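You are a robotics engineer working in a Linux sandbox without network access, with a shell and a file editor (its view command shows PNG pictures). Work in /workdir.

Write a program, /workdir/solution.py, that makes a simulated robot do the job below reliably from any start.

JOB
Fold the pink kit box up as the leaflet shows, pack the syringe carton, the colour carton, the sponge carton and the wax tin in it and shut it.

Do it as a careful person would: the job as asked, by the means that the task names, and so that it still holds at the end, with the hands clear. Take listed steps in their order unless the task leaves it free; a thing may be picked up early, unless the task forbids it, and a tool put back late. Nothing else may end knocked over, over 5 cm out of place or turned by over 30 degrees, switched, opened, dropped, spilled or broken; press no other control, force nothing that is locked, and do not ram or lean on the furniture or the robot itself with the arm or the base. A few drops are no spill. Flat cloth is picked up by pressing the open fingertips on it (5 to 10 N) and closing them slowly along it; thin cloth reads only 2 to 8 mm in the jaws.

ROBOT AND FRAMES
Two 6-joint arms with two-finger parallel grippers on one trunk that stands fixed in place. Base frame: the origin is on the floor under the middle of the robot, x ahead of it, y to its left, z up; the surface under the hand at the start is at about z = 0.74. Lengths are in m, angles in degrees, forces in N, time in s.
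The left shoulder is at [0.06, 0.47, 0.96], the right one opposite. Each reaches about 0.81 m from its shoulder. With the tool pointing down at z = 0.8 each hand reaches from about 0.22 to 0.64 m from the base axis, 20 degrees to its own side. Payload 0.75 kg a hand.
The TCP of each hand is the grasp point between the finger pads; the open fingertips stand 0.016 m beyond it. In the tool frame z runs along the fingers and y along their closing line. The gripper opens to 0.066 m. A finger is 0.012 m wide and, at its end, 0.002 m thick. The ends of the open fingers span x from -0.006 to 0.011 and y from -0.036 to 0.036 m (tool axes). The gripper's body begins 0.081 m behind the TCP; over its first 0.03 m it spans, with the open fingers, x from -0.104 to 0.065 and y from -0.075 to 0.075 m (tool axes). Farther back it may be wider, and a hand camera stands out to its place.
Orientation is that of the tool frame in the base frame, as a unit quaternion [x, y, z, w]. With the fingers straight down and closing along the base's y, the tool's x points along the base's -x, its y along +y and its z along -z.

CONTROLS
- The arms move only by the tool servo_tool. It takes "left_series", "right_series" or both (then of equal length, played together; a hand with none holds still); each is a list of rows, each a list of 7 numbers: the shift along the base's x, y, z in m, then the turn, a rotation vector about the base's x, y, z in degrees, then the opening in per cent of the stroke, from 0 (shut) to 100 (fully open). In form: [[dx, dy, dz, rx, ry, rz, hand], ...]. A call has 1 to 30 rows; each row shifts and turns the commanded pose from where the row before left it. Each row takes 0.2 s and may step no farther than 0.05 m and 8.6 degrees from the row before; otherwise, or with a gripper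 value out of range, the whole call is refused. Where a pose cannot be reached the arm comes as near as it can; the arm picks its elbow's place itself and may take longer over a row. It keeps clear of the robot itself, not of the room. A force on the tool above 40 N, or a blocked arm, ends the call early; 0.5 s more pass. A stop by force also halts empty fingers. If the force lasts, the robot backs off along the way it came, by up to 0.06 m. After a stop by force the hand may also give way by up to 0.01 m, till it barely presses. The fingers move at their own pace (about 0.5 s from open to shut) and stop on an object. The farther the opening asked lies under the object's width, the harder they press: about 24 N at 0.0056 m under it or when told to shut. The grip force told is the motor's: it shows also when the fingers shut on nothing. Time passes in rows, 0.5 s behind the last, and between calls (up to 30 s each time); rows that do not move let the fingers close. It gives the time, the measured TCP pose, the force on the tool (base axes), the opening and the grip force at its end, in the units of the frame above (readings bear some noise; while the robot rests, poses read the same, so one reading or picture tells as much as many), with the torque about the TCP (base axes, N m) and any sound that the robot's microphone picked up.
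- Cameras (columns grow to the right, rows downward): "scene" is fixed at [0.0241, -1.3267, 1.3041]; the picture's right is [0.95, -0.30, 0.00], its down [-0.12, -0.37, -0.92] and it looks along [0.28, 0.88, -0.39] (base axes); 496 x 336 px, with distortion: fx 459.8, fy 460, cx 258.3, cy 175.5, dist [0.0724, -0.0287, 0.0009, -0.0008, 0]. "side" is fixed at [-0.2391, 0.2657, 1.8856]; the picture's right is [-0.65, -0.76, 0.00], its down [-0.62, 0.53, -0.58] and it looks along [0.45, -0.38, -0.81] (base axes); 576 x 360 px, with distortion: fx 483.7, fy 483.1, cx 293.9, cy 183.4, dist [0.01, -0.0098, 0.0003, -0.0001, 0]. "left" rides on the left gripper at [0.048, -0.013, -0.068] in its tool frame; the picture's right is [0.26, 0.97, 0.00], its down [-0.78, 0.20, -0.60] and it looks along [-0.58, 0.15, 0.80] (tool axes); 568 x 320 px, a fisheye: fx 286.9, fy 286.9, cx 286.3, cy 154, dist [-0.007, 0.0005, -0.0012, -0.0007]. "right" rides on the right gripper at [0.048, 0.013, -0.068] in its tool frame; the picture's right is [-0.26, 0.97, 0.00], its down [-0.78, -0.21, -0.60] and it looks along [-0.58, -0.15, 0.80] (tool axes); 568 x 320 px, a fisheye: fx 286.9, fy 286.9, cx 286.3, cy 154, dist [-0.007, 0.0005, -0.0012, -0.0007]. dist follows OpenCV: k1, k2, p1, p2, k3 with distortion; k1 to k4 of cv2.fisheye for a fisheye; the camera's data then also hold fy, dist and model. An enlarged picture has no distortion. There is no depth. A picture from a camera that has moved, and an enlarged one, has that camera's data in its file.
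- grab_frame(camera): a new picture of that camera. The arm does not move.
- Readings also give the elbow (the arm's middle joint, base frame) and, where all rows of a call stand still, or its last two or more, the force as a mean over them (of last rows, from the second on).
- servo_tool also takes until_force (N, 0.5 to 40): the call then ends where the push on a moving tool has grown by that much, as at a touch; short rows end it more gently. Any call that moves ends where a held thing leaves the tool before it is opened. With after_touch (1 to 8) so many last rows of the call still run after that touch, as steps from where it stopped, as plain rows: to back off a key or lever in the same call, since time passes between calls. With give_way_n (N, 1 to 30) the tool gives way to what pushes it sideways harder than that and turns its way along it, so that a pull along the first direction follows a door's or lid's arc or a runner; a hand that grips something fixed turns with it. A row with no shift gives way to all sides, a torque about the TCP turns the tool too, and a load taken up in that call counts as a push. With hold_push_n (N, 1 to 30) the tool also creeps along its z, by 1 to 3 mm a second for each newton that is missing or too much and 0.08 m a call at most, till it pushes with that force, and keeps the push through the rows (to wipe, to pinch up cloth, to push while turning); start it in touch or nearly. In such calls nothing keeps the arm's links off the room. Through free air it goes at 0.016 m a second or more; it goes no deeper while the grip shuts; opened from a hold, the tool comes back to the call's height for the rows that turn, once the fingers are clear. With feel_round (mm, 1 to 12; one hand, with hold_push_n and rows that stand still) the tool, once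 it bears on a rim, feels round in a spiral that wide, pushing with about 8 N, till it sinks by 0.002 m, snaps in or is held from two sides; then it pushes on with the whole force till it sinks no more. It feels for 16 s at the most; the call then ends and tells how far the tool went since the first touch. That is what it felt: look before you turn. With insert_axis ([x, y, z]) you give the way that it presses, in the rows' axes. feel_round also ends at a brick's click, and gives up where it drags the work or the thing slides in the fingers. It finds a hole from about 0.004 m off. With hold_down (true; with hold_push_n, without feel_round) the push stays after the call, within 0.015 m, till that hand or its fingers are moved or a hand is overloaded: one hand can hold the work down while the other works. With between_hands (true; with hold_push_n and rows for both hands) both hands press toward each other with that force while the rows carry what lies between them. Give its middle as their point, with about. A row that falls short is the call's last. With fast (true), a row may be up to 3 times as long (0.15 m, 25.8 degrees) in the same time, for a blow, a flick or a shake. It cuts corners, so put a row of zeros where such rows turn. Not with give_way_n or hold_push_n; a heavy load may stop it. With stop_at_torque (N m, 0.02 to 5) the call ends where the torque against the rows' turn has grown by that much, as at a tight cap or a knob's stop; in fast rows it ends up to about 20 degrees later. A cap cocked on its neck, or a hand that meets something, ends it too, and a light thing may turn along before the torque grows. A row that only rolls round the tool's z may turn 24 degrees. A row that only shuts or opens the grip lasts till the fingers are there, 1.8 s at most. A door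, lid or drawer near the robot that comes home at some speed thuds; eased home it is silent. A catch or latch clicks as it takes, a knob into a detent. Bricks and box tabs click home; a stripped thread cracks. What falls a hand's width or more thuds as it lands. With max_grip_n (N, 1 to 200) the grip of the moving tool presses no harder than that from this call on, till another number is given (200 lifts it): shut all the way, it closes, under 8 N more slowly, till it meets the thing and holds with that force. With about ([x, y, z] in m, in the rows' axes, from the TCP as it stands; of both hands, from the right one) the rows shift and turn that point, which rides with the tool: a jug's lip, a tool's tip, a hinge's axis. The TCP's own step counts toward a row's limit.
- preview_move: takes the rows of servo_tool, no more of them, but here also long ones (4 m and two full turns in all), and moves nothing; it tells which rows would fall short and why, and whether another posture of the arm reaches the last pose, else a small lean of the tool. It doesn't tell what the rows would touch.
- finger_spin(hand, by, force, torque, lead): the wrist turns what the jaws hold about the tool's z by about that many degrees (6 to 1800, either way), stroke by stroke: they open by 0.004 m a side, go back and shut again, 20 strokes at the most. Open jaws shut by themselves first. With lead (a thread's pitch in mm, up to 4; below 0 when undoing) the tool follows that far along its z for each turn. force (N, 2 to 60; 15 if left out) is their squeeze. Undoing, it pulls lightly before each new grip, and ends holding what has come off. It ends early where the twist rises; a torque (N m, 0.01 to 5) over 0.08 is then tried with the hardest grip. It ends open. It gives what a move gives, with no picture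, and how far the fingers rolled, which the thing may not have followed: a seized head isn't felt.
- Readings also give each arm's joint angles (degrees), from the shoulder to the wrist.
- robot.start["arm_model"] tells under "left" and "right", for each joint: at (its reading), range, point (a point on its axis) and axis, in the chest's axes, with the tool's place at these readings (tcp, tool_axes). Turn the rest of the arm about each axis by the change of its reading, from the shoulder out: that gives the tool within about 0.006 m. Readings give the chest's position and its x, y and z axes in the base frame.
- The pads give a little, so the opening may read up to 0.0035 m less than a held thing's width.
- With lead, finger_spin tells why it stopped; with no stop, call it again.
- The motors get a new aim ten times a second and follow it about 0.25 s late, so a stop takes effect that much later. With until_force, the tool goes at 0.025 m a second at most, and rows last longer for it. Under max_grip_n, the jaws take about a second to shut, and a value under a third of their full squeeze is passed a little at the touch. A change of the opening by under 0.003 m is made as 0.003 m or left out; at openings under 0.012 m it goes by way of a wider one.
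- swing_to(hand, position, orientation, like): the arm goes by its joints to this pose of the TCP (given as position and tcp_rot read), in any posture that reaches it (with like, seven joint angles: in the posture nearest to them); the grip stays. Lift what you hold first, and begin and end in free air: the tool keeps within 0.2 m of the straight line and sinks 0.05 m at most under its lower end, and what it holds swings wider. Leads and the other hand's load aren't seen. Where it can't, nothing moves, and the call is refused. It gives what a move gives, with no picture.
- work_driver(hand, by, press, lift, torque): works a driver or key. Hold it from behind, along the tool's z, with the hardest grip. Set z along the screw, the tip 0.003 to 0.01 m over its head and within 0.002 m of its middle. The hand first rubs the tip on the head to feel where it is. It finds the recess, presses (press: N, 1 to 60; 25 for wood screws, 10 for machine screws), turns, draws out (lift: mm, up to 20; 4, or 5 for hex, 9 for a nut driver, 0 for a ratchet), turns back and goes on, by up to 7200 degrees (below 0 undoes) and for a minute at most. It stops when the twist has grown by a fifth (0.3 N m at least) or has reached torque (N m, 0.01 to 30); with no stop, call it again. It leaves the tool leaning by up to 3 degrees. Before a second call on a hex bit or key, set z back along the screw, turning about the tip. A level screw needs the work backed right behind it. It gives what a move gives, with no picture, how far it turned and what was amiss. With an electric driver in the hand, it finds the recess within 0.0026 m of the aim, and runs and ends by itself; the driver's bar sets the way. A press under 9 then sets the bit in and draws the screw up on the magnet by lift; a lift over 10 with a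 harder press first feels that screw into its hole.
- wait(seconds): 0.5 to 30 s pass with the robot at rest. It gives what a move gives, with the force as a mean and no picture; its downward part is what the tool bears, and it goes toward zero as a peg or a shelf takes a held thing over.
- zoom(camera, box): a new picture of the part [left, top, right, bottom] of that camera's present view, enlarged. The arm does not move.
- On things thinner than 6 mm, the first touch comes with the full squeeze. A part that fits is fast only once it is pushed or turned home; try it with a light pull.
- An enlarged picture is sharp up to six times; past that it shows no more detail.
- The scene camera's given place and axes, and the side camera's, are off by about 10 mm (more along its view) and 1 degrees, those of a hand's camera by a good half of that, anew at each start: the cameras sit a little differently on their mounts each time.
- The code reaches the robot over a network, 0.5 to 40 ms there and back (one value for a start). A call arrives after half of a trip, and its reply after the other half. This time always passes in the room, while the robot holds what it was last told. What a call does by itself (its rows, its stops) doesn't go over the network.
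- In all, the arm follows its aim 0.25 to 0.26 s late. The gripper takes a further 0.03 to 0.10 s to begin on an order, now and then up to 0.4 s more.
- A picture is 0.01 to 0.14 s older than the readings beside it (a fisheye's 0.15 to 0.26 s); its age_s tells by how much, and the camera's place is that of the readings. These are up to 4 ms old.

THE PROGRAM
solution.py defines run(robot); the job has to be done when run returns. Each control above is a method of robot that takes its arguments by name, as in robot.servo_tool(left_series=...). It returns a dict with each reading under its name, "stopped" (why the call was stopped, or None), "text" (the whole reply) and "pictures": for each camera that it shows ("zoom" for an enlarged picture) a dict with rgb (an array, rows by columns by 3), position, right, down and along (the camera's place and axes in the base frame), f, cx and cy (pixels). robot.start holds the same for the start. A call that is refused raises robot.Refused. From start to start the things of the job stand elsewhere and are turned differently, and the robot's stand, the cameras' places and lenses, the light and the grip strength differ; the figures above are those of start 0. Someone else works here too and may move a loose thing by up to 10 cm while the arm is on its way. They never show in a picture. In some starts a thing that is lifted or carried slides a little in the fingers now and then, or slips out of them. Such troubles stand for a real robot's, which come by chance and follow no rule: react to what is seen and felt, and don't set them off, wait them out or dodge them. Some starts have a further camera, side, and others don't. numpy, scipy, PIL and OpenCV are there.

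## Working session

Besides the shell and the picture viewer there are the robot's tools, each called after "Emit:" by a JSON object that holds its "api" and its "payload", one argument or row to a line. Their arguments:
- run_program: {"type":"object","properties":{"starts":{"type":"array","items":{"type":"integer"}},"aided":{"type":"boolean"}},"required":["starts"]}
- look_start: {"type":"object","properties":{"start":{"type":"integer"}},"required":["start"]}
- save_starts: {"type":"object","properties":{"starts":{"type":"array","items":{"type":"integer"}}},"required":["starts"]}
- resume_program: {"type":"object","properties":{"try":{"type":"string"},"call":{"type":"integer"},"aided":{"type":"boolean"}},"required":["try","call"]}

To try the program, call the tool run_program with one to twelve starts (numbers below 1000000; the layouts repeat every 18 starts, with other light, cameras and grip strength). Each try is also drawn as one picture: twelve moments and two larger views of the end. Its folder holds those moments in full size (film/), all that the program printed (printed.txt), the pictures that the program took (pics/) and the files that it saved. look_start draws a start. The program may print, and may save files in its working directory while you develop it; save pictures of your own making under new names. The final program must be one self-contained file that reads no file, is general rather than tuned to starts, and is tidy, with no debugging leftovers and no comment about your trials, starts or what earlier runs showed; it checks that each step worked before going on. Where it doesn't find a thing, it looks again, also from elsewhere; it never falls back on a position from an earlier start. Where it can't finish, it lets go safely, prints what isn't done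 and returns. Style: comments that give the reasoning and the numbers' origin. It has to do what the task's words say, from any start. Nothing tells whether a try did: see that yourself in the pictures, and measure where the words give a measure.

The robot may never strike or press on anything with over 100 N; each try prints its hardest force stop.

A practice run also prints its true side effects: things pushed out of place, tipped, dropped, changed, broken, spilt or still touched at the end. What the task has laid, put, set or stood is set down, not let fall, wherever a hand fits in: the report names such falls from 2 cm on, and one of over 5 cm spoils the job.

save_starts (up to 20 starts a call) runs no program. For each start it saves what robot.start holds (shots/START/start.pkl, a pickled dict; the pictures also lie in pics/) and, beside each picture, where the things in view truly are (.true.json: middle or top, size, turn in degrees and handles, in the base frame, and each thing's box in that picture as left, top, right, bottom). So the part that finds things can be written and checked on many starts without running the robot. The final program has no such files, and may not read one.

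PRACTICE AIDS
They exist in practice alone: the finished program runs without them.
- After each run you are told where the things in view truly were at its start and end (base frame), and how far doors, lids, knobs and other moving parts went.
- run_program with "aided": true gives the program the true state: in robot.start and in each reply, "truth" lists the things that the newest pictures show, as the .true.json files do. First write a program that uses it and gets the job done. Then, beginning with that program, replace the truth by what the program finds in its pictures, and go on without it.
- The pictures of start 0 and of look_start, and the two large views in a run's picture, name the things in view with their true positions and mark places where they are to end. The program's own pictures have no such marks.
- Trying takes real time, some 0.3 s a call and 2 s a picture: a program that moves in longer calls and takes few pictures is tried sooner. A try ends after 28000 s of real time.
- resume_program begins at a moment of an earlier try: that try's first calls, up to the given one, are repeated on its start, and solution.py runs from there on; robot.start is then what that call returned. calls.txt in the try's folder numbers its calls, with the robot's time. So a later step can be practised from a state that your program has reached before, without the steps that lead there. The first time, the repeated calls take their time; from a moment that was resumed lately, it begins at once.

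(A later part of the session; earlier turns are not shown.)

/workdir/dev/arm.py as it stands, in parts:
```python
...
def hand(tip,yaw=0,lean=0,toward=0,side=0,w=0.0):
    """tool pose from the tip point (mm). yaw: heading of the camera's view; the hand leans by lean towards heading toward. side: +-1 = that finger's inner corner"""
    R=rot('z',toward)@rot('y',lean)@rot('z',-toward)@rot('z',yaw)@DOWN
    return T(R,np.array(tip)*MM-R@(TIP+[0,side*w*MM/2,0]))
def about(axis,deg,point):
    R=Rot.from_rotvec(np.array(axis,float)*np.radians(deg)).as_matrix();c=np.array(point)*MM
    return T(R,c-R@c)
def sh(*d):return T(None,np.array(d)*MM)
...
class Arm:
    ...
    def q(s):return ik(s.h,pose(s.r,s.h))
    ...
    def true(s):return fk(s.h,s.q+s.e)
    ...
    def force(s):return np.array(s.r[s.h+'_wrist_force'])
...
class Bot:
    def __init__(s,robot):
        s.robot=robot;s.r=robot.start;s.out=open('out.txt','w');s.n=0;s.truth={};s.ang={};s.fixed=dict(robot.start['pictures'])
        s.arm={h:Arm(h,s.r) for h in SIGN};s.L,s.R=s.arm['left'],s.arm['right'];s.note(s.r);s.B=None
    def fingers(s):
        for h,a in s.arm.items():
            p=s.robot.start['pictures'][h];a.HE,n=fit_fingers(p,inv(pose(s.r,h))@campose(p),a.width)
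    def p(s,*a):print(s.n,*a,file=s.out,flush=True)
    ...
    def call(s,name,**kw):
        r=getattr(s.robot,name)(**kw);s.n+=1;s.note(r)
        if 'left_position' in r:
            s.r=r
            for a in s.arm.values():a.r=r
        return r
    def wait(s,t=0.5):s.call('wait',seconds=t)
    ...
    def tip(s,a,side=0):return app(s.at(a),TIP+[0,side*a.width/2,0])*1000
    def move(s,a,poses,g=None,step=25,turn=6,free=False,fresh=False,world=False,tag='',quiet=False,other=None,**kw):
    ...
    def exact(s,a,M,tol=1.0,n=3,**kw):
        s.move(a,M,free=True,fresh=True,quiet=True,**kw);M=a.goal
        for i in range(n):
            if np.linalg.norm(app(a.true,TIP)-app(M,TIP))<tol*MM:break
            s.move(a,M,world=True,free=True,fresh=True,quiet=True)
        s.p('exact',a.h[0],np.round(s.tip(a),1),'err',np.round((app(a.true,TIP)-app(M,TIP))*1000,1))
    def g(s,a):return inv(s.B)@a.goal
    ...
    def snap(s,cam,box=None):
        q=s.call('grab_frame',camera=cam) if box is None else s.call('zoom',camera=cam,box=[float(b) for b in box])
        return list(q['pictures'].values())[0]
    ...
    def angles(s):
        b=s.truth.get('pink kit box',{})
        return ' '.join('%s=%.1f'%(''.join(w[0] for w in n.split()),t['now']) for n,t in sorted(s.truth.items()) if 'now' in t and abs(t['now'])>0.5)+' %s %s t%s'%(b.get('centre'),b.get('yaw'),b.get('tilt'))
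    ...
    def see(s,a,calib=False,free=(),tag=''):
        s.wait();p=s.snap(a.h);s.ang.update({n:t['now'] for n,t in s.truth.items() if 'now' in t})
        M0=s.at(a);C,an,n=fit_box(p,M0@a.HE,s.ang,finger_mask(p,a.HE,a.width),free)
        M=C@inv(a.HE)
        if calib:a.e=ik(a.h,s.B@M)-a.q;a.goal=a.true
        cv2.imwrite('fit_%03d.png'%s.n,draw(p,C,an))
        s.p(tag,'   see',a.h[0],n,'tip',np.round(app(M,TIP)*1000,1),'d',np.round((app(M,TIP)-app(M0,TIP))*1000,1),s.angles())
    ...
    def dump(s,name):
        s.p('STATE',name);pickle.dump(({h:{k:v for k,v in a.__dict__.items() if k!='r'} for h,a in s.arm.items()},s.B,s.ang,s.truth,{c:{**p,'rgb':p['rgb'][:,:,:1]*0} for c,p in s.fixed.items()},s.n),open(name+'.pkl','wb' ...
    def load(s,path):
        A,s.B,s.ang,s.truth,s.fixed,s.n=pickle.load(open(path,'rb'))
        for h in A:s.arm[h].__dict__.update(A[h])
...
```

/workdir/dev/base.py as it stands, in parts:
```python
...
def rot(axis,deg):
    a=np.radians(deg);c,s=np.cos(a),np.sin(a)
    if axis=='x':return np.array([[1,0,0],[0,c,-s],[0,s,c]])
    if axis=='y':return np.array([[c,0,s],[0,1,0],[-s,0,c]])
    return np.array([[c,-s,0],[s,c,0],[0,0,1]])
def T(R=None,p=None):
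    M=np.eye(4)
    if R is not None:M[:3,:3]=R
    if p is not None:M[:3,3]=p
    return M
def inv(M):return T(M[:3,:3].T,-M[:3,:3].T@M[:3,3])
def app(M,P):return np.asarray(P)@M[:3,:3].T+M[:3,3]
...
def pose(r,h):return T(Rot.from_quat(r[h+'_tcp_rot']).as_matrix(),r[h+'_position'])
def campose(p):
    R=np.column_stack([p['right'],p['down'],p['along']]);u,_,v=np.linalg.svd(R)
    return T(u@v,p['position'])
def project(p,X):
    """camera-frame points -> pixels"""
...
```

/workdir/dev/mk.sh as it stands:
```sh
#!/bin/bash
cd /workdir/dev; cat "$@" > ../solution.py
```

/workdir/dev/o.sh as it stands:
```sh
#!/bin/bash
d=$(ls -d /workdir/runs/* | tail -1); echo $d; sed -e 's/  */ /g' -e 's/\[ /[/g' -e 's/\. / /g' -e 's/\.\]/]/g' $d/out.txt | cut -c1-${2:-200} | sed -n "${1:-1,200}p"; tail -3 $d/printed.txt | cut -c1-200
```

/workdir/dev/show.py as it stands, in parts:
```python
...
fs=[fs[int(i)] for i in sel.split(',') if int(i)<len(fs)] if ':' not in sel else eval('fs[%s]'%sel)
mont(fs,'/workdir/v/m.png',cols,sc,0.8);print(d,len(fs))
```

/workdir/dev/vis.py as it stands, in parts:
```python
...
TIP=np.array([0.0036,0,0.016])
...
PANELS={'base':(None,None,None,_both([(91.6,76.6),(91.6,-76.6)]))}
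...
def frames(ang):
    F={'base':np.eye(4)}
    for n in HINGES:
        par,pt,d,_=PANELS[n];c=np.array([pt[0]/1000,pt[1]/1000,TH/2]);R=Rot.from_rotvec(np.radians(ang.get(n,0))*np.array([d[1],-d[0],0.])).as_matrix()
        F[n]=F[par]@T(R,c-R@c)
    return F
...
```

Emit:
{"api": "resume_program", "payload": {
  "try": "019_start4",
  "call": 64,
  "aided": true
}}

```text
start 4: the program ran to its end; ended at 161 s after 44 calls; force stops 0; side effects: kit box is still touched; kit box right front ear is still touched; picture: runs/020_start4/film.png
truly, at the start (base frame, m): pink kit box middle [0.4, -0.085, 0.741], turned 175.0 degrees; syringe carton middle [0.437, 0.173, 0.749], turned -162.0 degrees; pink kit box inside top [0.4, -0.087, 0.743], turned 175.0 degrees; colour carton middle [0.324, 0.275, 0.749], turned -94.0 degrees; sponge carton middle [0.541, 0.097, 0.749], turned -90.0 degrees; wax tin middle [0.625, 0.196, 0.749], turned 97.0 degrees; pink kit box right side middle [0.285, -0.075, 0.741], turned to 0.0 degrees (shut 90.0, open 0.0); pink kit box right back ear middle [0.277, -0.174, 0.741], turned to 0.0 degrees (shut 90.0, open 0.0); pink kit box back wall middle [0.391, -0.185, 0.741], turned to -0.0 degrees (shut 90.0, open 0.0); pink kit box front wall middle [0.409, 0.014, 0.741], turned to -0.0 degrees (shut 90.0, open 0.0); pink kit box right front ear middle [0.295, 0.027, 0.741], turned to -0.0 degrees (shut 90.0, open 0.0); pink kit box wall top middle [0.412, 0.041, 0.741], turned to -0.0 degrees (shut 90.0, open 0.0); pink kit box left side middle [0.515, -0.096, 0.741], turned to 0.0 degrees (shut 90.0, open 0.0); pink kit box inner wall middle [0.414, 0.068, 0.741], turned to 0.0 degrees (shut 90.0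, open 0.0); pink kit box right lid wing middle [0.278, -0.274, 0.741], turned to 0.0 degrees (shut 90.0, open 0.0); pink kit box lid middle [0.383, -0.28, 0.741], turned to 0.0 degrees (shut 90.0, open 0.0)
truly, at the end (base frame, m): pink kit box middle [0.41, -0.082, 0.741], turned 178.0 degrees; syringe carton middle [0.437, 0.173, 0.749], turned -162.0 degrees; pink kit box inside top [0.41, -0.083, 0.743], turned 178.0 degrees; colour carton middle [0.324, 0.275, 0.749], turned -94.0 degrees; sponge carton middle [0.541, 0.097, 0.749], turned -90.0 degrees; wax tin middle [0.625, 0.196, 0.749], turned 97.0 degrees; pink kit box right front ear middle [0.297, -0.002, 0.77], turned to 82.8 degrees (shut 90.0, open 0.0); pink kit box front wall middle [0.413, 0.019, 0.742], turned to 0.0 degrees (shut 90.0, open 0.0); pink kit box right side middle [0.295, -0.079, 0.742], turned to 0.0 degrees (shut 90.0, open 0.0); pink kit box wall top middle [0.413, 0.045, 0.742], turned to -0.0 degrees (shut 90.0, open 0.0); pink kit box left side middle [0.525, -0.085, 0.742], turned to 0.0 degrees (shut 90.0, open 0.0); pink kit box back wall middle [0.407, -0.182, 0.741], turned to 0.0 degrees (shut 90.0, open 0.0); pink kit box inner wall middle [0.414, 0.072, 0.742], turned to -0.0 degrees (shut 90.0, open 0.0); pink kit box left front ear middle [0.528, 0.018, 0.742], turned to -0.0 degrees (shut 90.0, open 0.0); pink kit box left back ear middle [0.522, -0.184, 0.742], turned to 0.0 degrees (shut 90.0, open 0.0); pink kit box right back ear middle [0.292, -0.178, 0.742], turned to 0.0 degrees (shut 90.0, open 0.0)
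truly, parts that move: pink kit box right side turns from 90 (shut) to 0 (open) degrees: 0 at the start, 0 to 1 on the way, 0 at the end; pink kit box right back ear turns from 90 (shut) to 0 (open) degrees: 0 at the start, 0 to 0 on the way, 0 at the end; pink kit box back wall turns from 90 (shut) to 0 (open) degrees: -0 at the start, -0 to -0 on the way, 0 at the end; pink kit box front wall turns from 90 (shut) to 0 (open) degrees: -0 at the start, -0 to -0 on the way, 0 at the end; pink kit box right front ear turns from 90 (shut) to 0 (open) degrees: -0 at the start, -0 to 136.4 on the way, 82.8 at the end; pink kit box wall top turns from 90 (shut) to 0 (open) degrees: -0 at the start, -0 to -0 on the way, -0 at the end; pink kit box left side turns from 90 (shut) to 0 (open) degrees: 0 at the start, 0 to 0 on the way, 0 at the end; pink kit box inner wall turns from 90 (shut) to 0 (open) degrees: 0 at the start, 0 to 0 on the way, -0 at the end
```

```bash
cd /workdir; dev/o.sh 1,100 330
```

```text
/workdir/runs/020_start4
65 watch rfe=7.9 rs=1.0 [0.409, -0.083, 0.741] 178.0 t0
67 l tip [-114.7 116.6 34.2] err [0.3 1.2 0.1] F [-1 1 1] w 65.9 G 0.0 
71 exact l [-114.9 114.9 25.6] err [0.1 0.4 0.5]
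72 rfe=7.9 rs=1.0 [0.409, -0.083, 0.741] 178.0 t0 [-114.9 139.3 3.6] [-1.2 1.6 0.9]
74 rfe=7.9 rs=1.0 [0.409, -0.083, 0.741] 178.0 t0 [-116.2 126.4 1.9] [-0.9 1.8 1 ]
76 30 rfe=29.0 rs=0.9 [0.409, -0.083, 0.741] 178.0 t0 [-113.6 113.7 20.1] [0.3 0.3 -0.5]
78 rel rfe=11.8 rs=0.9 [0.409, -0.083, 0.741] 178.0 t0 [-113.7 117.8 1.7] [-0.7 1.8 4.2]
80 45 rfe=39.4 rs=0.9 [0.409, -0.083, 0.741] 178.0 t0 [-114.5 107.3 28.1] [0.6 1.3 -2.1]
82 rel rfe=16.6 rs=0.9 [0.409, -0.082, 0.741] 178.0 t0 [-115.7 117.8 1.8] [-0.5 -0.9 3.8]
84 60 rfe=52.6 rs=0.9 [0.41, -0.082, 0.741] 178.0 t0 [-114.5 97.8 34.7] [-0.2 0.9 -2 ]
86 rel rfe=23.4 rs=0.9 [0.41, -0.082, 0.741] 178.0 t0 [-114.8 117.1 8.9] [0.6 -0.2 1.1]
88 90 rfe=82.4 rs=0.9 [0.41, -0.082, 0.741] 178.0 t0 [-113.7 77.4 39.8] [-1.3 3 0.3]
90 rel rfe=39.4 rs=0.6 [0.41, -0.082, 0.741] 178.0 t0 [-115.4 107.3 27.2] [-0.4 -0.8 0.2]
92 105 rfe=98.5 rs=0.6 [0.41, -0.082, 0.741] 178.0 t0 [-113.3 67 37.6] [-1.7 3.1 1.9]
94 rel rfe=53.9 rs=0.6 [0.41, -0.082, 0.741] 178.0 t0 [-113.6 97.1 35.3] [0.4 -1.3 -1.3]
96 120 rfe=117.9 [0.41, -0.082, 0.741] 178.0 t0 [-114.3 56.3 32.5] [-1.8 2.1 0.3]
98 rel rfe=68.2 [0.41, -0.082, 0.741] 178.0 t0 [-115.1 87.6 39.7] [2.3 -1.5 -0.6]
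100 135 rfe=136.4 [0.41, -0.082, 0.741] 178.0 t0 [-113 48.4 25.3] [-0.7 2.4 1.4]
102 rel rfe=83.9 [0.41, -0.082, 0.741] 178.0 t0 [-113.6 76.6 40 ] [1 -1.1 -2.9]
104 5s rfe=83.2 [0.41, -0.082, 0.741] 178.0 t0 [-113.6 77.1 40.6] [1 -1.4 -1.3]
106 30s rfe=82.4 [0.41, -0.082, 0.741] 178.0 t0 [-113.1 78.2 43.2] [-0.2 -1.4 -1.1]
108 60s rfe=82.8 [0.41, -0.082, 0.741] 178.0 t0 [-112.1 78.3 44.9] [1 0.2 -0.5]
108 STATE s2
```

```bash
cd /workdir/dev; cat > e14.py <<'E'
def main(b):
    b.load('/workdir/runs/020_start4/s2.pkl');R,L=b.R,b.L
    H=lambda v,z,l=42:hand((-115,v,z),0,l,90,1,66)
    def W(t=''):b.snap('left');b.p(t,b.angles()[:20],np.round(b.tip(L,1),1),np.round(L.force@b.B[:3,:3],1))
    r=42
    def arc(*A):b.move(L,[H(73.3+r*np.cos(np.radians(x))+2,r*np.sin(np.radians(x))) for x in A],step=6,quiet=True)
    arc(70,55,40,25);W('rel');b.wait(10);W('10s')
    arc(40,55,70,85,100,115,130);W();b.wait(20);W('held');arc(115,100,85,70,55,40,25);W('rel')
    arc(40,55,70,85,100,115,130,145,155);W();arc(145,130,115,100,85,70,55,40);W('rel')
    arc(55,70,85,100,115,130,145,160,172);W();arc(160,145,130,115,100,85,70,55,40);W('rel');b.wait(10);W('10s')
E
./mk.sh base.py vis.py arm.py e14.py
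```

```text
(no output)
```

Emit:
{"api": "resume_program", "payload": {
  "try": "020_start4",
  "call": 108,
  "aided": true
}}

```text
start 4: the program ran to its end; ended at 229 s after 20 calls; force stops 0; side effects: kit box is still touched; picture: runs/021_start4/film.png
truly, at the start (base frame, m): pink kit box middle [0.4, -0.085, 0.741], turned 175.0 degrees; syringe carton middle [0.437, 0.173, 0.749], turned -162.0 degrees; pink kit box inside top [0.4, -0.087, 0.743], turned 175.0 degrees; colour carton middle [0.324, 0.275, 0.749], turned -94.0 degrees; sponge carton middle [0.541, 0.097, 0.749], turned -90.0 degrees; wax tin middle [0.625, 0.196, 0.749], turned 97.0 degrees; pink kit box right side middle [0.285, -0.075, 0.741], turned to 0.0 degrees (shut 90.0, open 0.0); pink kit box right back ear middle [0.277, -0.174, 0.741], turned to 0.0 degrees (shut 90.0, open 0.0); pink kit box back wall middle [0.391, -0.185, 0.741], turned to -0.0 degrees (shut 90.0, open 0.0); pink kit box front wall middle [0.409, 0.014, 0.741], turned to -0.0 degrees (shut 90.0, open 0.0); pink kit box right front ear middle [0.295, 0.027, 0.741], turned to -0.0 degrees (shut 90.0, open 0.0); pink kit box wall top middle [0.412, 0.041, 0.741], turned to -0.0 degrees (shut 90.0, open 0.0); pink kit box left side middle [0.515, -0.096, 0.741], turned to 0.0 degrees (shut 90.0, open 0.0); pink kit box inner wall middle [0.414, 0.068, 0.741], turned to 0.0 degrees (shut 90.0, open 0.0); pink kit box right lid wing middle [0.278, -0.274, 0.741], turned to 0.0 degrees (shut 90.0, open 0.0); pink kit box lid middle [0.383, -0.28, 0.741], turned to 0.0 degrees (shut 90.0, open 0.0)
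truly, at the end (base frame, m): pink kit box middle [0.411, -0.082, 0.741], turned 180.0 degrees; syringe carton middle [0.437, 0.173, 0.749], turned -162.0 degrees; pink kit box inside top [0.411, -0.084, 0.743], turned 180.0 degrees; colour carton middle [0.324, 0.275, 0.749], turned -94.0 degrees; sponge carton middle [0.541, 0.097, 0.749], turned -90.0 degrees; wax tin middle [0.625, 0.196, 0.749], turned 97.0 degrees; pink kit box right front ear middle [0.297, -0.01, 0.771], turned to 93.6 degrees (shut 90.0, open 0.0); pink kit box front wall middle [0.412, 0.018, 0.742], turned to 0.0 degrees (shut 90.0, open 0.0); pink kit box wall top middle [0.412, 0.045, 0.742], turned to -0.0 degrees (shut 90.0, open 0.0); pink kit box right side middle [0.296, -0.081, 0.741], turned to 0.0 degrees (shut 90.0, open 0.0); pink kit box left side middle [0.526, -0.083, 0.742], turned to 0.0 degrees (shut 90.0, open 0.0); pink kit box back wall middle [0.41, -0.182, 0.741], turned to 0.0 degrees (shut 90.0, open 0.0); pink kit box inner wall middle [0.412, 0.072, 0.742], turned to -0.0 degrees (shut 90.0, open 0.0); pink kit box left front ear middle [0.527, 0.019, 0.742], turned to 0.0 degrees (shut 90.0, open 0.0); pink kit box left back ear middle [0.525, -0.183, 0.742], turned to 0.0 degrees (shut 90.0, open 0.0); pink kit box right back ear middle [0.295, -0.181, 0.742], turned to 0.0 degrees (shut 90.0, open 0.0)
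truly, parts that move: pink kit box right side turns from 90 (shut) to 0 (open) degrees: 0 at the start, 0 to 1 on the way, 0 at the end; pink kit box right back ear turns from 90 (shut) to 0 (open) degrees: 0 at the start, 0 to 0 on the way, 0 at the end; pink kit box back wall turns from 90 (shut) to 0 (open) degrees: -0 at the start, -0 to -0 on the way, 0 at the end; pink kit box front wall turns from 90 (shut) to 0 (open) degrees: -0 at the start, -0 to -0 on the way, 0 at the end; pink kit box right front ear turns from 90 (shut) to 0 (open) degrees: -0 at the start, -0 to 172 on the way, 93.6 at the end; pink kit box wall top turns from 90 (shut) to 0 (open) degrees: -0 at the start, -0 to -0 on the way, -0 at the end; pink kit box left side turns from 90 (shut) to 0 (open) degrees: 0 at the start, 0 to 0 on the way, 0 at the end; pink kit box inner wall turns from 90 (shut) to 0 (open) degrees: 0 at the start, 0 to 0 on the way, -0 at the end
```

```bash
cd /workdir; dev/o.sh 1,100 330
```

```text
/workdir/runs/021_start4
110 rel rfe=68.8 [0.41, -0.0 [-115.7 113.8 17 ] [-0.2 -0 0.4]
112 10s rfe=68.8 [0.41, -0.0 [-116.4 115.8 15.1] [-0.2 0.1 0.7]
114 rfe=130.6 [0.41, -0 [-114.5 50.5 28.3] [-1.2 1.9 1.4]
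116 held rfe=133.5 [0.41, -0 [-114.3 49 27.4] [0.2 1.4 1.4]
118 rel rfe=77.9 [0.41, -0.0 [-116.9 114.7 16.7] [-0.3 -0.4 0.3]
120 rfe=164.0 [0.41, -0 [-115 39.2 13.6] [-1.4 2.5 2.4]
122 rel rfe=85.9 [0.41, -0.0 [-116.8 107.7 25.3] [-0.7 0.1 1.3]
124 rfe=172.0 [0.411, -0 [-114.3 34.5 8.9] [-4.5 9.5 12.5]
126 rel rfe=93.6 [0.411, -0 [-115.7 106.8 26.4] [-0.6 -0.1 0.5]
128 10s rfe=93.6 [0.411, -0 [-116.2 108.3 24.5] [-0.2 -0.9 1.2]
```

```bash
cd /workdir
cat > dev/t8.py <<'E'
import sys;sys.path.insert(0,'/workdir/dev')
from base import *
def ortho(p,res=0.004,z=0.74):
    xs=np.arange(0.9,-0.05,-res);ys=np.arange(0.7,-0.8,-res)
    X=np.stack([*np.meshgrid(xs,ys,indexing='ij'),np.full((len(xs),len(ys)),z)],-1)
    uv=project(p,app(inv(campose(p)),X)).astype(np.float32)
    im=cv2.remap(p['rgb'],uv[...,0],uv[...,1],cv2.INTER_LINEAR)
    im=(255*(im/255.)**0.7).astype(np.uint8)
    for x in(0.2,0.4,0.6):im[int((0.9-x)/res),::4]=(255,255,0)
    im[::4,int(0.7/res)]=(255,255,0)
    return im
ims=[]
for s in map(int,sys.argv[2:]):
    p=pickle.load(open(f'/workdir/shots/{s}/start.pkl','rb'))['pictures'][sys.argv[1]]
    im=ortho(p,0.0045);cv2.putText(im,str(s),(5,20),0,0.6,(0,255,0),2);ims.append(im)
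cv2.imwrite('/workdir/v/m.png',np.vstack([np.hstack(ims[i:i+4]) for i in range(0,len(ims),4)])[...,::-1])
E
python3 dev/t8.py side 0 1 2 3 5 6 7 9 10 11 12 13 14 15 16 17
```

```text
(no output)
```

View /workdir/v/m.png

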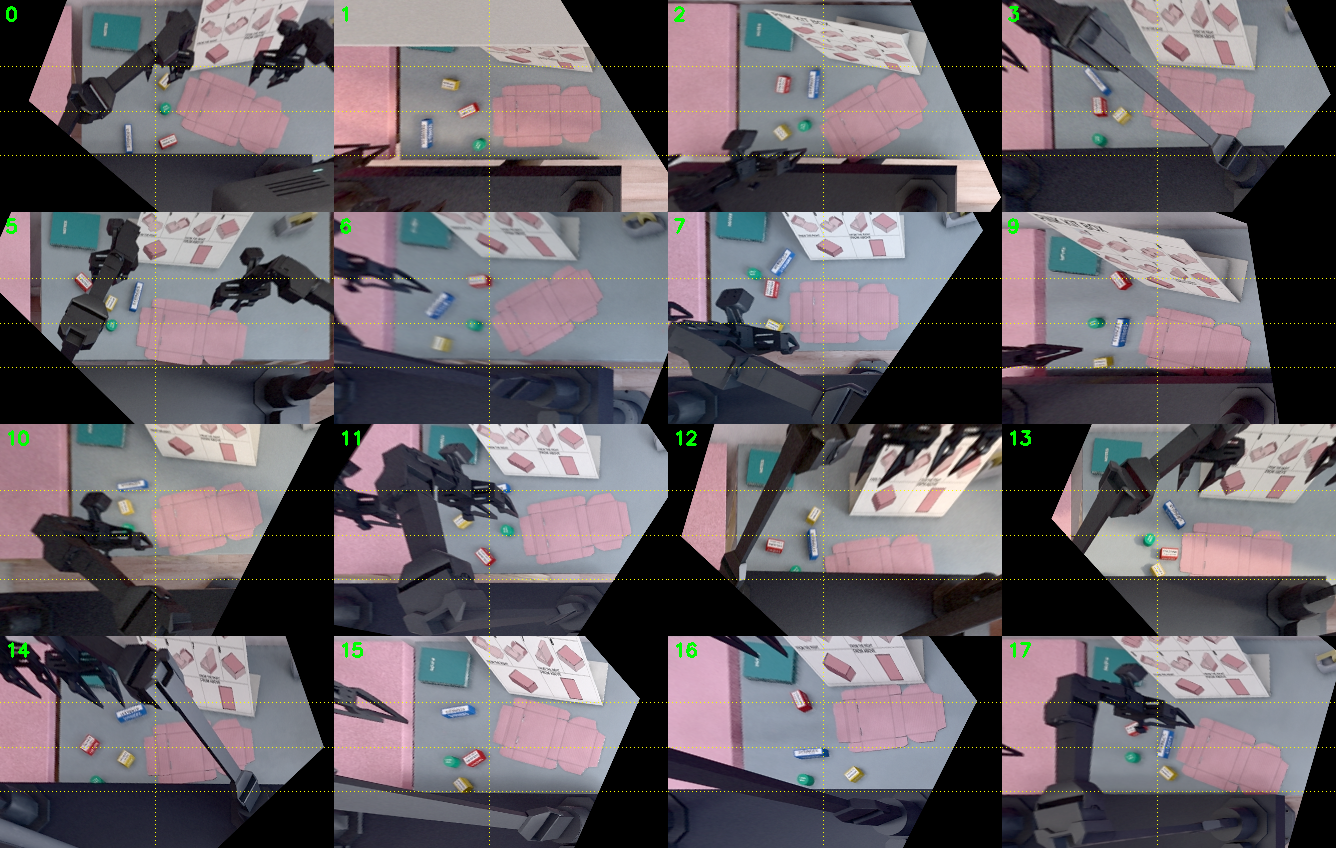

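```bash
cd /workdir/dev
cat > e15.py <<'E'
def main(b):
    b.fingers();b.B=T(rot('z',-5.09),[0.4002,-0.0854,0.74]);R,L=b.R,b.L
    b.move(L,hand((0,350,200),-90,0,90))
    b.move(R,hand((-60,-100,130),90,10,-90),free=True);b.see(R,True)
    H=lambda u,z,l:hand((u,-40,z),90,l,0,-1,66)
    b.move(R,H(-77,40,-2.6),free=True);b.see(R,True)
    b.exact(R,H(-77,8,-2.6));b.see(R)
    b.dump('s1')
    def W(t=''):
        b.snap('right');m=np.array(b.r['right_moment'])@b.B[:3,:3]
        b.p(t,b.angles()[:60],'needle',np.round(b.tip(R,-1),1),'pen',np.round(b.tip(R,1),1),'F',np.round(R.force@b.B[:3,:3]),np.round(m,2),'w %.1f G %.1f'%(R.width*1e3,b.r['right_grip_force']),b.r['stopped'])
    kw=dict(hold_push_n=20,insert_axis=[0,0,-1],hold_down=True)
    b.call('servo_tool',right_series=[[0,0,0,0,0,0,100]]*6,**kw);W('press');b.p({k:v for k,v in b.r.items() if not k.startswith(('left','right','chest','text','truth'))})
    b.call('servo_tool',right_series=[[0,0,0,0,0,0,60]]*8,max_grip_n=11,**kw);W('grip')
    ax=b.B[:3,1]
    for i in range(8):
        M=pose(b.r,'right');c=app(R.true,TIP+[0,-R.width/2,0])-R.true[:3,3]
        b.call('servo_tool',right_series=[[0,0,0,*(ax*1.5),50]]*4,about=list(c),**kw);W(i)
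    b.call('servo_tool',right_series=[[0,0,0.003,0,0,0,100]]*4);W('rel')
E
./mk.sh base.py vis.py arm.py e15.py
```

```text
(no output)
```

Emit:
{"api": "run_program", "payload": {
  "starts": [4],
  "aided": true
}}

```text
start 4: the program ran to its end; ended at 39 s after 35 calls; force stops 0; side effects: kit box is still touched; picture: runs/022_start4/film.png
truly, at the start (base frame, m): pink kit box middle [0.4, -0.085, 0.741], turned 175.0 degrees; syringe carton middle [0.437, 0.173, 0.749], turned -162.0 degrees; pink kit box inside top [0.4, -0.087, 0.743], turned 175.0 degrees; colour carton middle [0.324, 0.275, 0.749], turned -94.0 degrees; sponge carton middle [0.541, 0.097, 0.749], turned -90.0 degrees; wax tin middle [0.625, 0.196, 0.749], turned 97.0 degrees; pink kit box right side middle [0.285, -0.075, 0.741], turned to 0.0 degrees (shut 90.0, open 0.0); pink kit box right back ear middle [0.277, -0.174, 0.741], turned to 0.0 degrees (shut 90.0, open 0.0); pink kit box back wall middle [0.391, -0.185, 0.741], turned to -0.0 degrees (shut 90.0, open 0.0); pink kit box front wall middle [0.409, 0.014, 0.741], turned to -0.0 degrees (shut 90.0, open 0.0); pink kit box right front ear middle [0.295, 0.027, 0.741], turned to -0.0 degrees (shut 90.0, open 0.0); pink kit box wall top middle [0.412, 0.041, 0.741], turned to -0.0 degrees (shut 90.0, open 0.0); pink kit box left side middle [0.515, -0.096, 0.741], turned to 0.0 degrees (shut 90.0, open 0.0); pink kit box inner wall middle [0.414, 0.068, 0.741], turned to 0.0 degrees (shut 90.0, open 0.0); pink kit box right lid wing middle [0.278, -0.274, 0.741], turned to 0.0 degrees (shut 90.0, open 0.0); pink kit box lid middle [0.383, -0.28, 0.741], turned to 0.0 degrees (shut 90.0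, open 0.0)
truly, at the end (base frame, m): pink kit box middle [0.406, -0.079, 0.742], turned 174.0 degrees; syringe carton middle [0.437, 0.173, 0.749], turned -162.0 degrees; pink kit box inside top [0.406, -0.081, 0.743], turned 174.0 degrees; colour carton middle [0.324, 0.275, 0.749], turned -94.0 degrees; sponge carton middle [0.541, 0.097, 0.749], turned -90.0 degrees; wax tin middle [0.625, 0.196, 0.749], turned 97.0 degrees; pink kit box right side middle [0.292, -0.068, 0.749], turned to 18.4 degrees (shut 90.0, open 0.0); pink kit box right back ear middle [0.283, -0.168, 0.749], turned to 0.0 degrees (shut 90.0, open 0.0); pink kit box back wall middle [0.396, -0.179, 0.742], turned to 0.3 degrees (shut 90.0, open 0.0); pink kit box right front ear middle [0.303, 0.034, 0.749], turned to 0.0 degrees (shut 90.0, open 0.0); pink kit box right lid wing middle [0.282, -0.267, 0.742], turned to 0.0 degrees (shut 90.0, open 0.0); pink kit box front wall middle [0.416, 0.02, 0.742], turned to 0.5 degrees (shut 90.0, open 0.0); pink kit box lid middle [0.387, -0.274, 0.742], turned to -0.5 degrees (shut 90.0, open 0.0); pink kit box wall top middle [0.418, 0.047, 0.742], turned to -0.0 degrees (shut 90.0, open 0.0); pink kit box inner wall middle [0.421, 0.073, 0.742], turned to -0.0 degrees (shut 90.0, open 0.0); pink kit box left side middle [0.52, -0.091, 0.742], turned to -0.0 degrees (shut 90.0, open 0.0)
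truly, parts that move: pink kit box right side turns from 90 (shut) to 0 (open) degrees: 0 at the start, 0 to 41.8 on the way, 18.4 at the end; pink kit box right back ear turns from 90 (shut) to 0 (open) degrees: 0 at the start, 0 to 0 on the way, 0 at the end; pink kit box back wall turns from 90 (shut) to 0 (open) degrees: -0 at the start, -0.9 to 0.3 on the way, 0.3 at the end; pink kit box front wall turns from 90 (shut) to 0 (open) degrees: -0 at the start, -0 to 0.5 on the way, 0.5 at the end; pink kit box right front ear turns from 90 (shut) to 0 (open) degrees: -0 at the start, -0 to -0 on the way, 0 at the end; pink kit box wall top turns from 90 (shut) to 0 (open) degrees: -0 at the start, -0 to -0 on the way, -0 at the end; pink kit box left side turns from 90 (shut) to 0 (open) degrees: 0 at the start, 0 to 0 on the way, -0 at the end; pink kit box inner wall turns from 90 (shut) to 0 (open) degrees: 0 at the start, 0 to 0 on the way, -0 at the end
```

```bash
cd /workdir; dev/o.sh 1,100 400
```

```text
/workdir/runs/022_start4
1 l tip [-1.3 351.9 197.7] err [-1.3 1.9 -2.3] F [1 -0 1] w 65.9 G 0.1 
3 r tip [-61.5 -100.1 133 ] err [-1.5 -0.1 3 ] F [2 2 -0] w 65.9 G 0.1 
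5 see r 339 tip [-60.3 -101.5 130.8] d [1.2 -1.3 -2.3] [0.4, -0.085, 0.741] 175.0 t0
7 r tip [-110.8 -43.7 35.2] err [-0.8 -3.7 -3.3] F [-0 -2 1] w 65.9 G 0.1 
9 see r 211 tip [-109.2 -45.7 35.9] d [1.6 -2.2 0.6] [0.4, -0.085, 0.741] 175.0 t0
11 exact r [-110.1 -39.8 6.9] err [-0.1 0.2 0.4]
13 see r 149 tip [-109.8 -41.7 7.2] d [0.4 -1.9 0.4] [0.4, -0.085, 0.741] 175.0 t0
13 STATE s1
15 press [0.4, -0.085, 0.741] 175.0 t0 needle [-77.1 -39.5 3.1] pen [-142.9 -39.5 -0.1] F [-4 -10 24] [-0.35 0.93 0.27] w 65.9 G 0.1 None
15 {'stopped': None, 'time_s': 18.1, 'pictures': {}}
17 grip [0.398, -0.084, 0.741] 175.0 t0 needle [-85.4 -37.7 2.6] pen [-140.1 -37.9 -0.2] F [-3 -7 18] [-0.38 -0.09 0.04] w 54.8 G 8.6 None
19 0 rs=7.0 [0.399, -0.084, 0.741] 175.0 t0 needle [-85.2 -37.5 2.7] pen [-139.6 -37.6 5.6] F [-3 -6 14] [-0.19 -0.47 -0.08] w 54.4 G 9.2 None
21 1 rs=13.9 [0.399, -0.084, 0.741] 174.0 t0 needle [-84.9 -37 2.8] pen [-138.2 -36.8 11.3] F [-3 -9 21] [-0.24 -0.68 -0.08] w 54.0 G 8.9 None
23 2 rs=20.6 [0.4, -0.084, 0.741] 174.0 t0 needle [-85 -37 2.8] pen [-136.8 -36.7 16.5] F [-3 -6 20] [-0.21 -0.63 0.15] w 53.6 G 8.9 None
25 3 rs=27.4 [0.4, -0.083, 0.741] 174.0 t0 needle [-85 -37.2 3 ] pen [-134.4 -36.8 21.8] F [-3 -6 19] [-0.13 -0.58 0.19] w 52.9 G 9.2 None
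27 4 rs=34.4 [0.4, -0.083, 0.741] 174.0 t0 needle [-85.9 -37.6 3.1] pen [-131.5 -36.9 26.8] F [-2 -5 21] [-0.19 -0.42 0.08] w 51.4 G 8.0 None
29 5 rs=38.5 [0.4, -0.083, 0.741] 174.0 t0 needle [-89.5 -37.5 3.2] pen [-129.3 -36.7 29.4] F [-1 -6 20] [-0.11 -0.39 0.09] w 47.7 G 7.1 None
31 6 rs=41.8 [0.4, -0.083, 0.741] 174.0 t0 needle [-94.1 -37.6 3.3] pen [-127.8 -36.7 31.6] F [-3 -6 19] [-0.01 -0.33 0.05] w 44.0 G 9.4 None
33 7 bw=-0.9 rs=18.4 [0.398, -0.083, 0.742] 174.0 t1 needle [-95.4 -38.2 3.8] pen [-118.9 -37.2 28 ] F [2 1 -2] [0.11 0.02 -0.05] w 33.7 G 0.1 stopped in row 4 (right hand): the held thing left the tool; the commanded pose is now the measured one
35 rel rs=18.4 [0.406, -0.079, 0.742] 174.0 t0 needle [-88 -34.8 3.3] pen [-133 -34.1 50.3] F [1 2 1] [0.42 0.02 0.09] w 65.1 G 0.1 None
```

```bash
cd /workdir/dev
cat > comp.py <<'E'
def cs(a):return np.array([np.cos(np.radians(a)),np.sin(np.radians(a))])
class Crease:
    def __init__(s,name,L,at,yaw,pt=None):
        _,p,d,_=PANELS[name];s.name=name;s.L=L;s.d=np.array([*d,0.]);s.t=np.array([-d[1],d[0],0.])
        s.o=s.d*(s.d[:2]@p)*1000+abs(s.t)*at;s.yaw=yaw;s.head=np.degrees(np.arctan2(-d[1],-d[0]))
        s.side=1 if (rot('z',yaw)@[0,1,0])@s.d<0 else -1
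    def pose(s,d,al,w,z=3):return hand(s.o-s.d*d+[0,0,z],s.yaw,al,s.head,s.side,w)
    def edge(s,th):return s.L*cs(th)+1.5*cs(th-90)+[0,1.5]
    def width(s,d,al,th):
        N=np.array([-d,3.]);e=s.edge(th)-N;we=e@cs(al)-0.1*max(0,e@cs(al+90));n=cs(th-90)
        wt=(1.5+(np.array([0,1.5])-N)@n)/(cs(al)@n) if cs(al)@n>0.05 else 1e3
        return we if th<90+al-6 else wt
def logW(b,a,c,t=''):
    b.snap(a.h);m=np.array(b.r[a.h+'_moment'])@b.B[:3,:3];F=a.force@b.B[:3,:3]
    f=lambda x:np.round([(x-c.o)@c.d,x[2]],1)
    b.p(t,'th',b.truth[c.name]['now'],b.truth['pink kit box']['centre'][:2],'needle',f(b.tip(a,c.side)),'pen',f(b.tip(a,-c.side)),'F',np.round([F@c.d,F@c.t,F[2]]),'sh %.2f'%share(b,a,c),'w %.1f G %.1f'%(a.width*1e3,b.r[a.h+'_grip_force']),b.r['stopped'] or '')
def share(b,a,c):
    m=np.array(b.r[a.h+'_moment'])@b.B[:3,:3];F=a.force@b.B[:3,:3]
    return 0.5+(m@c.t+0.016*F@c.d)/max(F[2],8)/max(a.width,0.02)
def truepose(b):
    P=[];Q=[];F=frames({n:t['now'] for n,t in b.truth.items() if 'now' in t})
    for n in('left side','right side','front wall','back wall'):
        t=b.truth[n];P.append([*np.array(PANELS[n][1])/1000]);Q.append(t['pivot'][:2])
    P,Q=np.array(P),np.array(Q);q=Q-Q.mean(0);yaw=np.degrees(np.arctan2(np.sum(P[:,0]*q[:,1]-P[:,1]*q[:,0]),np.sum(P*q)))
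    b.B=T(rot('z',yaw),[*Q.mean(0),0.74])
def sync(b):b.snap('side');b.snap('scene');truepose(b);b.ang={n:t['now'] for n,t in b.truth.items() if 'now' in t}
def leave(b,a,c,d,al,w):
    b.move(a,[c.pose(d,al,w+(66-w)*k/4,3) for k in(1,2,3,4)],g=[w+(66-w)*k/4 for k in(1,2,3,4)],quiet=True,max_grip_n=200)
    b.move(a,[c.pose(d,al,66,12),c.pose(d-5,min(al,15),66,60)],free=True,quiet=True)
def stage1(b,a,c,P=22,G=11,top=24):
    d=66-c.L-5;hold=dict(hold_push_n=P,hold_down=True,quiet=True)
    b.move(a,c.pose(d,-2.6,66,40),g=66,free=True,quiet=True);b.see(a,True)
    b.exact(a,c.pose(d,-2.6,66,7),1.5)
    al=-2.6;b.move(a,[c.pose(d,al,66,3)]*6,**hold);logW(b,a,c,'press')
    for i in range(6):
        s=share(b,a,c)
        if 0.4<s<0.85:break
        al+=np.clip((0.62-s)*1.0,-0.6,0.6);b.move(a,[c.pose(d,al,66,3)]*3,**hold);logW(b,a,c,'level')
    b.move(a,[c.pose(d,al,66-k,3) for k in(1,2,3,4,5,5,5)],g=30,max_grip_n=G,**hold);logW(b,a,c,'grip')
    w=a.width*1000;d=w-c.L
    G0=b.g(a);piv=app(G0,TIP+[0,c.side*w/2000,0])*1000
    b.move(a,about(c.t,-top,piv)@G0,turn=1.5,**hold);logW(b,a,c,'top')
    G0=b.g(a);b.move(a,[G0]*2,g=w+8,quiet=True,max_grip_n=200);logW(b,a,c,'open')
    b.move(a,[sh(0,0,12)@G0,c.pose(d,0,66,50)],g=66,free=True,quiet=True)
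def stage2(b,a,c,th0,P=22,G=14,amax=45,end=160,wait=0,dmax=50,log=3):
    al=float(np.clip((th0-25)*0.4,-1,25))
    d=max(x for x in np.arange(5,dmax,0.5) if c.width(x,al,th0)<61);hold=dict(hold_push_n=P,hold_down=True,quiet=True)
    b.p('stage2 d',d,'al',al)
    b.move(a,c.pose(d,al,66,40),g=66,free=True,quiet=True)
    b.exact(a,c.pose(d,al,66,8),1.5)
    b.move(a,[c.pose(d,al,66,2)]*6,**hold);logW(b,a,c,'press')
    N=np.array([-d,3.]);h=(c.edge(th0)-N)@cs(al+90);path=[];w=c.width(d,al,th0)
    path+=[(al,66+(w-66)*k/3,th0) for k in(1,2,3)]
    for th in np.arange(th0+3,end,3):
        e=c.edge(th)-N;al=min(amax,max(al,np.degrees(np.arctan2(e[1],e[0])-np.arcsin(min(1,h/np.linalg.norm(e))))),al+3)
        if e@cs(al)+0.1*(e@cs(al+90))<2:break
        path.append((al,c.width(d,al,th),th))
    for part in np.array_split(np.array(path),log):
        b.move(a,[c.pose(d,x,w,2) for x,w,_ in part],g=[max(0,w-4) for _,w,_ in part],max_grip_n=G,**hold);logW(b,a,c,'%.0f/%.0f/%.0f'%tuple(part[-1]))
    if wait:b.wait(wait);logW(b,a,c,'held')
    back=[p for p in path[::-1][::3]]
    b.move(a,[c.pose(d,x,min(66,w+4),3+3*(t<100)) for x,w,t in back]+[c.pose(d,back[-1][0],66,10),c.pose(d,back[-1][0],66,55)],g=[min(66,w+4) for _,w,_ in back]+[66,66],max_grip_n=200,free=True,quiet=True)
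E
cat > e16.py <<'E'
def main(b):
    b.load('/workdir/runs/022_start4/s1.pkl');R,L=b.R,b.L
    c=Crease('right side',46.7,-30,90)
    stage1(b,R,c);sync(b);b.p(b.angles());b.dump('s1')
    stage2(b,R,c,b.ang[c.name],log=5);sync(b);b.p(b.angles());b.dump('s2')
    stage2(b,R,c,b.ang[c.name],end=172,log=4);sync(b);b.p(b.angles());b.dump('s3')
E
./mk.sh base.py vis.py arm.py comp.py e16.py
```

```text
(no output)
```

Emit:
{"api": "resume_program", "payload": {
  "try": "022_start4",
  "call": 13,
  "aided": true
}}

```text
start 4: the program crashed; ended at 16 s after 0 calls; force stops 0; side effects: none; picture: runs/023_start4/film.png
truly, at the start (base frame, m): pink kit box middle [0.4, -0.085, 0.741], turned 175.0 degrees; syringe carton middle [0.437, 0.173, 0.749], turned -162.0 degrees; pink kit box inside top [0.4, -0.087, 0.743], turned 175.0 degrees; colour carton middle [0.324, 0.275, 0.749], turned -94.0 degrees; sponge carton middle [0.541, 0.097, 0.749], turned -90.0 degrees; wax tin middle [0.625, 0.196, 0.749], turned 97.0 degrees; pink kit box right side middle [0.285, -0.075, 0.741], turned to 0.0 degrees (shut 90.0, open 0.0); pink kit box right back ear middle [0.277, -0.174, 0.741], turned to 0.0 degrees (shut 90.0, open 0.0); pink kit box back wall middle [0.391, -0.185, 0.741], turned to -0.0 degrees (shut 90.0, open 0.0); pink kit box front wall middle [0.409, 0.014, 0.741], turned to -0.0 degrees (shut 90.0, open 0.0); pink kit box right front ear middle [0.295, 0.027, 0.741], turned to -0.0 degrees (shut 90.0, open 0.0); pink kit box wall top middle [0.412, 0.041, 0.741], turned to -0.0 degrees (shut 90.0, open 0.0); pink kit box left side middle [0.515, -0.096, 0.741], turned to 0.0 degrees (shut 90.0, open 0.0); pink kit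 box inner wall middle [0.414, 0.068, 0.741], turned to 0.0 degrees (shut 90.0, open 0.0); pink kit box right lid wing middle [0.278, -0.274, 0.741], turned to 0.0 degrees (shut 90.0, open 0.0); pink kit box lid middle [0.383, -0.28, 0.741], turned to 0.0 degrees (shut 90.0, open 0.0)
truly, at the end (base frame, m): pink kit box middle [0.4, -0.085, 0.741], turned 175.0 degrees; syringe carton middle [0.437, 0.173, 0.749], turned -162.0 degrees; pink kit box inside top [0.4, -0.087, 0.743], turned 175.0 degrees; colour carton middle [0.324, 0.275, 0.749], turned -94.0 degrees; sponge carton middle [0.541, 0.097, 0.749], turned -90.0 degrees; wax tin middle [0.625, 0.196, 0.749], turned 97.0 degrees; pink kit box right side middle [0.285, -0.075, 0.741], turned to 0.0 degrees (shut 90.0, open 0.0); pink kit box right back ear middle [0.277, -0.174, 0.741], turned to 0.0 degrees (shut 90.0, open 0.0); pink kit box back wall middle [0.391, -0.185, 0.741], turned to -0.0 degrees (shut 90.0, open 0.0); pink kit box right front ear middle [0.295, 0.027, 0.741], turned to -0.0 degrees (shut 90.0, open 0.0); pink kit box right lid wing middle [0.278, -0.274, 0.741], turned to 0.0 degrees (shut 90.0, open 0.0); pink kit box front wall middle [0.409, 0.014, 0.741], turned to -0.0 degrees (shut 90.0, open 0.0); pink kit box lid middle [0.383, -0.28, 0.741], turned to 0.0 degrees (shut 90.0, open 0.0); pink kit box wall top middle [0.412, 0.041, 0.741], turned to -0.0 degrees (shut 90.0, open 0.0); pink kit box inner wall middle [0.414, 0.068, 0.741], turned to 0.0 degrees (shut 90.0, open 0.0); pink kit box left side middle [0.515, -0.096, 0.741], turned to 0.0 degrees (shut 90.0, open 0.0)
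truly, parts that move: pink kit box right side turns from 90 (shut) to 0 (open) degrees: 0 at the start, 0 to 0 on the way, 0 at the end; pink kit box right back ear turns from 90 (shut) to 0 (open) degrees: 0 at the start, 0 to 0 on the way, 0 at the end; pink kit box back wall turns from 90 (shut) to 0 (open) degrees: -0 at the start, -0 to -0 on the way, -0 at the end; pink kit box front wall turns from 90 (shut) to 0 (open) degrees: -0 at the start, -0 to -0 on the way, -0 at the end; pink kit box right front ear turns from 90 (shut) to 0 (open) degrees: -0 at the start, -0 to -0 on the way, -0 at the end; pink kit box wall top turns from 90 (shut) to 0 (open) degrees: -0 at the start, -0 to -0 on the way, -0 at the end; pink kit box left side turns from 90 (shut) to 0 (open) degrees: 0 at the start, 0 to 0 on the way, 0 at the end; pink kit box inner wall turns from 90 (shut) to 0 (open) degrees: 0 at the start, 0 to 0 on the way, 0 at the end
Traceback (most recent call last):
  File "solution.py", line 323, in run
    np.set_printoptions(suppress=True);main(Bot(robot))
                                       ~~~~^^^^^^^^^^^^
  File "solution.py", line 389, in main
    stage1(b,R,c);sync(b);b.p(b.angles());b.dump('s1')
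    ~~~~~~^^^^^^^
  File "solution.py", line 355, in stage1
    b.move(a,c.pose(d,-2.6,66,40),g=66,free=True,quiet=True);b.see(a,True)
    ~~~~~~^^^^^^^^^^^^^^^^^^^^^^^^^^^^^^^^^^^^^^^^^^^^^^^^^^
  File "solution.py", line 276, in move
    n=max(map(len,P.values()));plan={x:x.rows(p+[p[-1]]*(n-len(p)),fresh) for x,p in P.items()}
                                       ~~~~~~^^^^^^^^^^^^^^^^^^^^^^^^^^^^
  File "solution.py", line 238, in rows
    if q is None:raise RuntimeError('unreachable')
                 ^^^^^^^^^^^^^^^^^^^^^^^^^^^^^^^^^
RuntimeError: unreachable
```

```bash
cd /workdir; dev/o.sh 1,100 400
```

```text
/workdir/runs/023_start4
    if q is None:raise RuntimeError('unreachable')
                 ^^^^^^^^^^^^^^^^^^^^^^^^^^^^^^^^^
RuntimeError: unreachable
```

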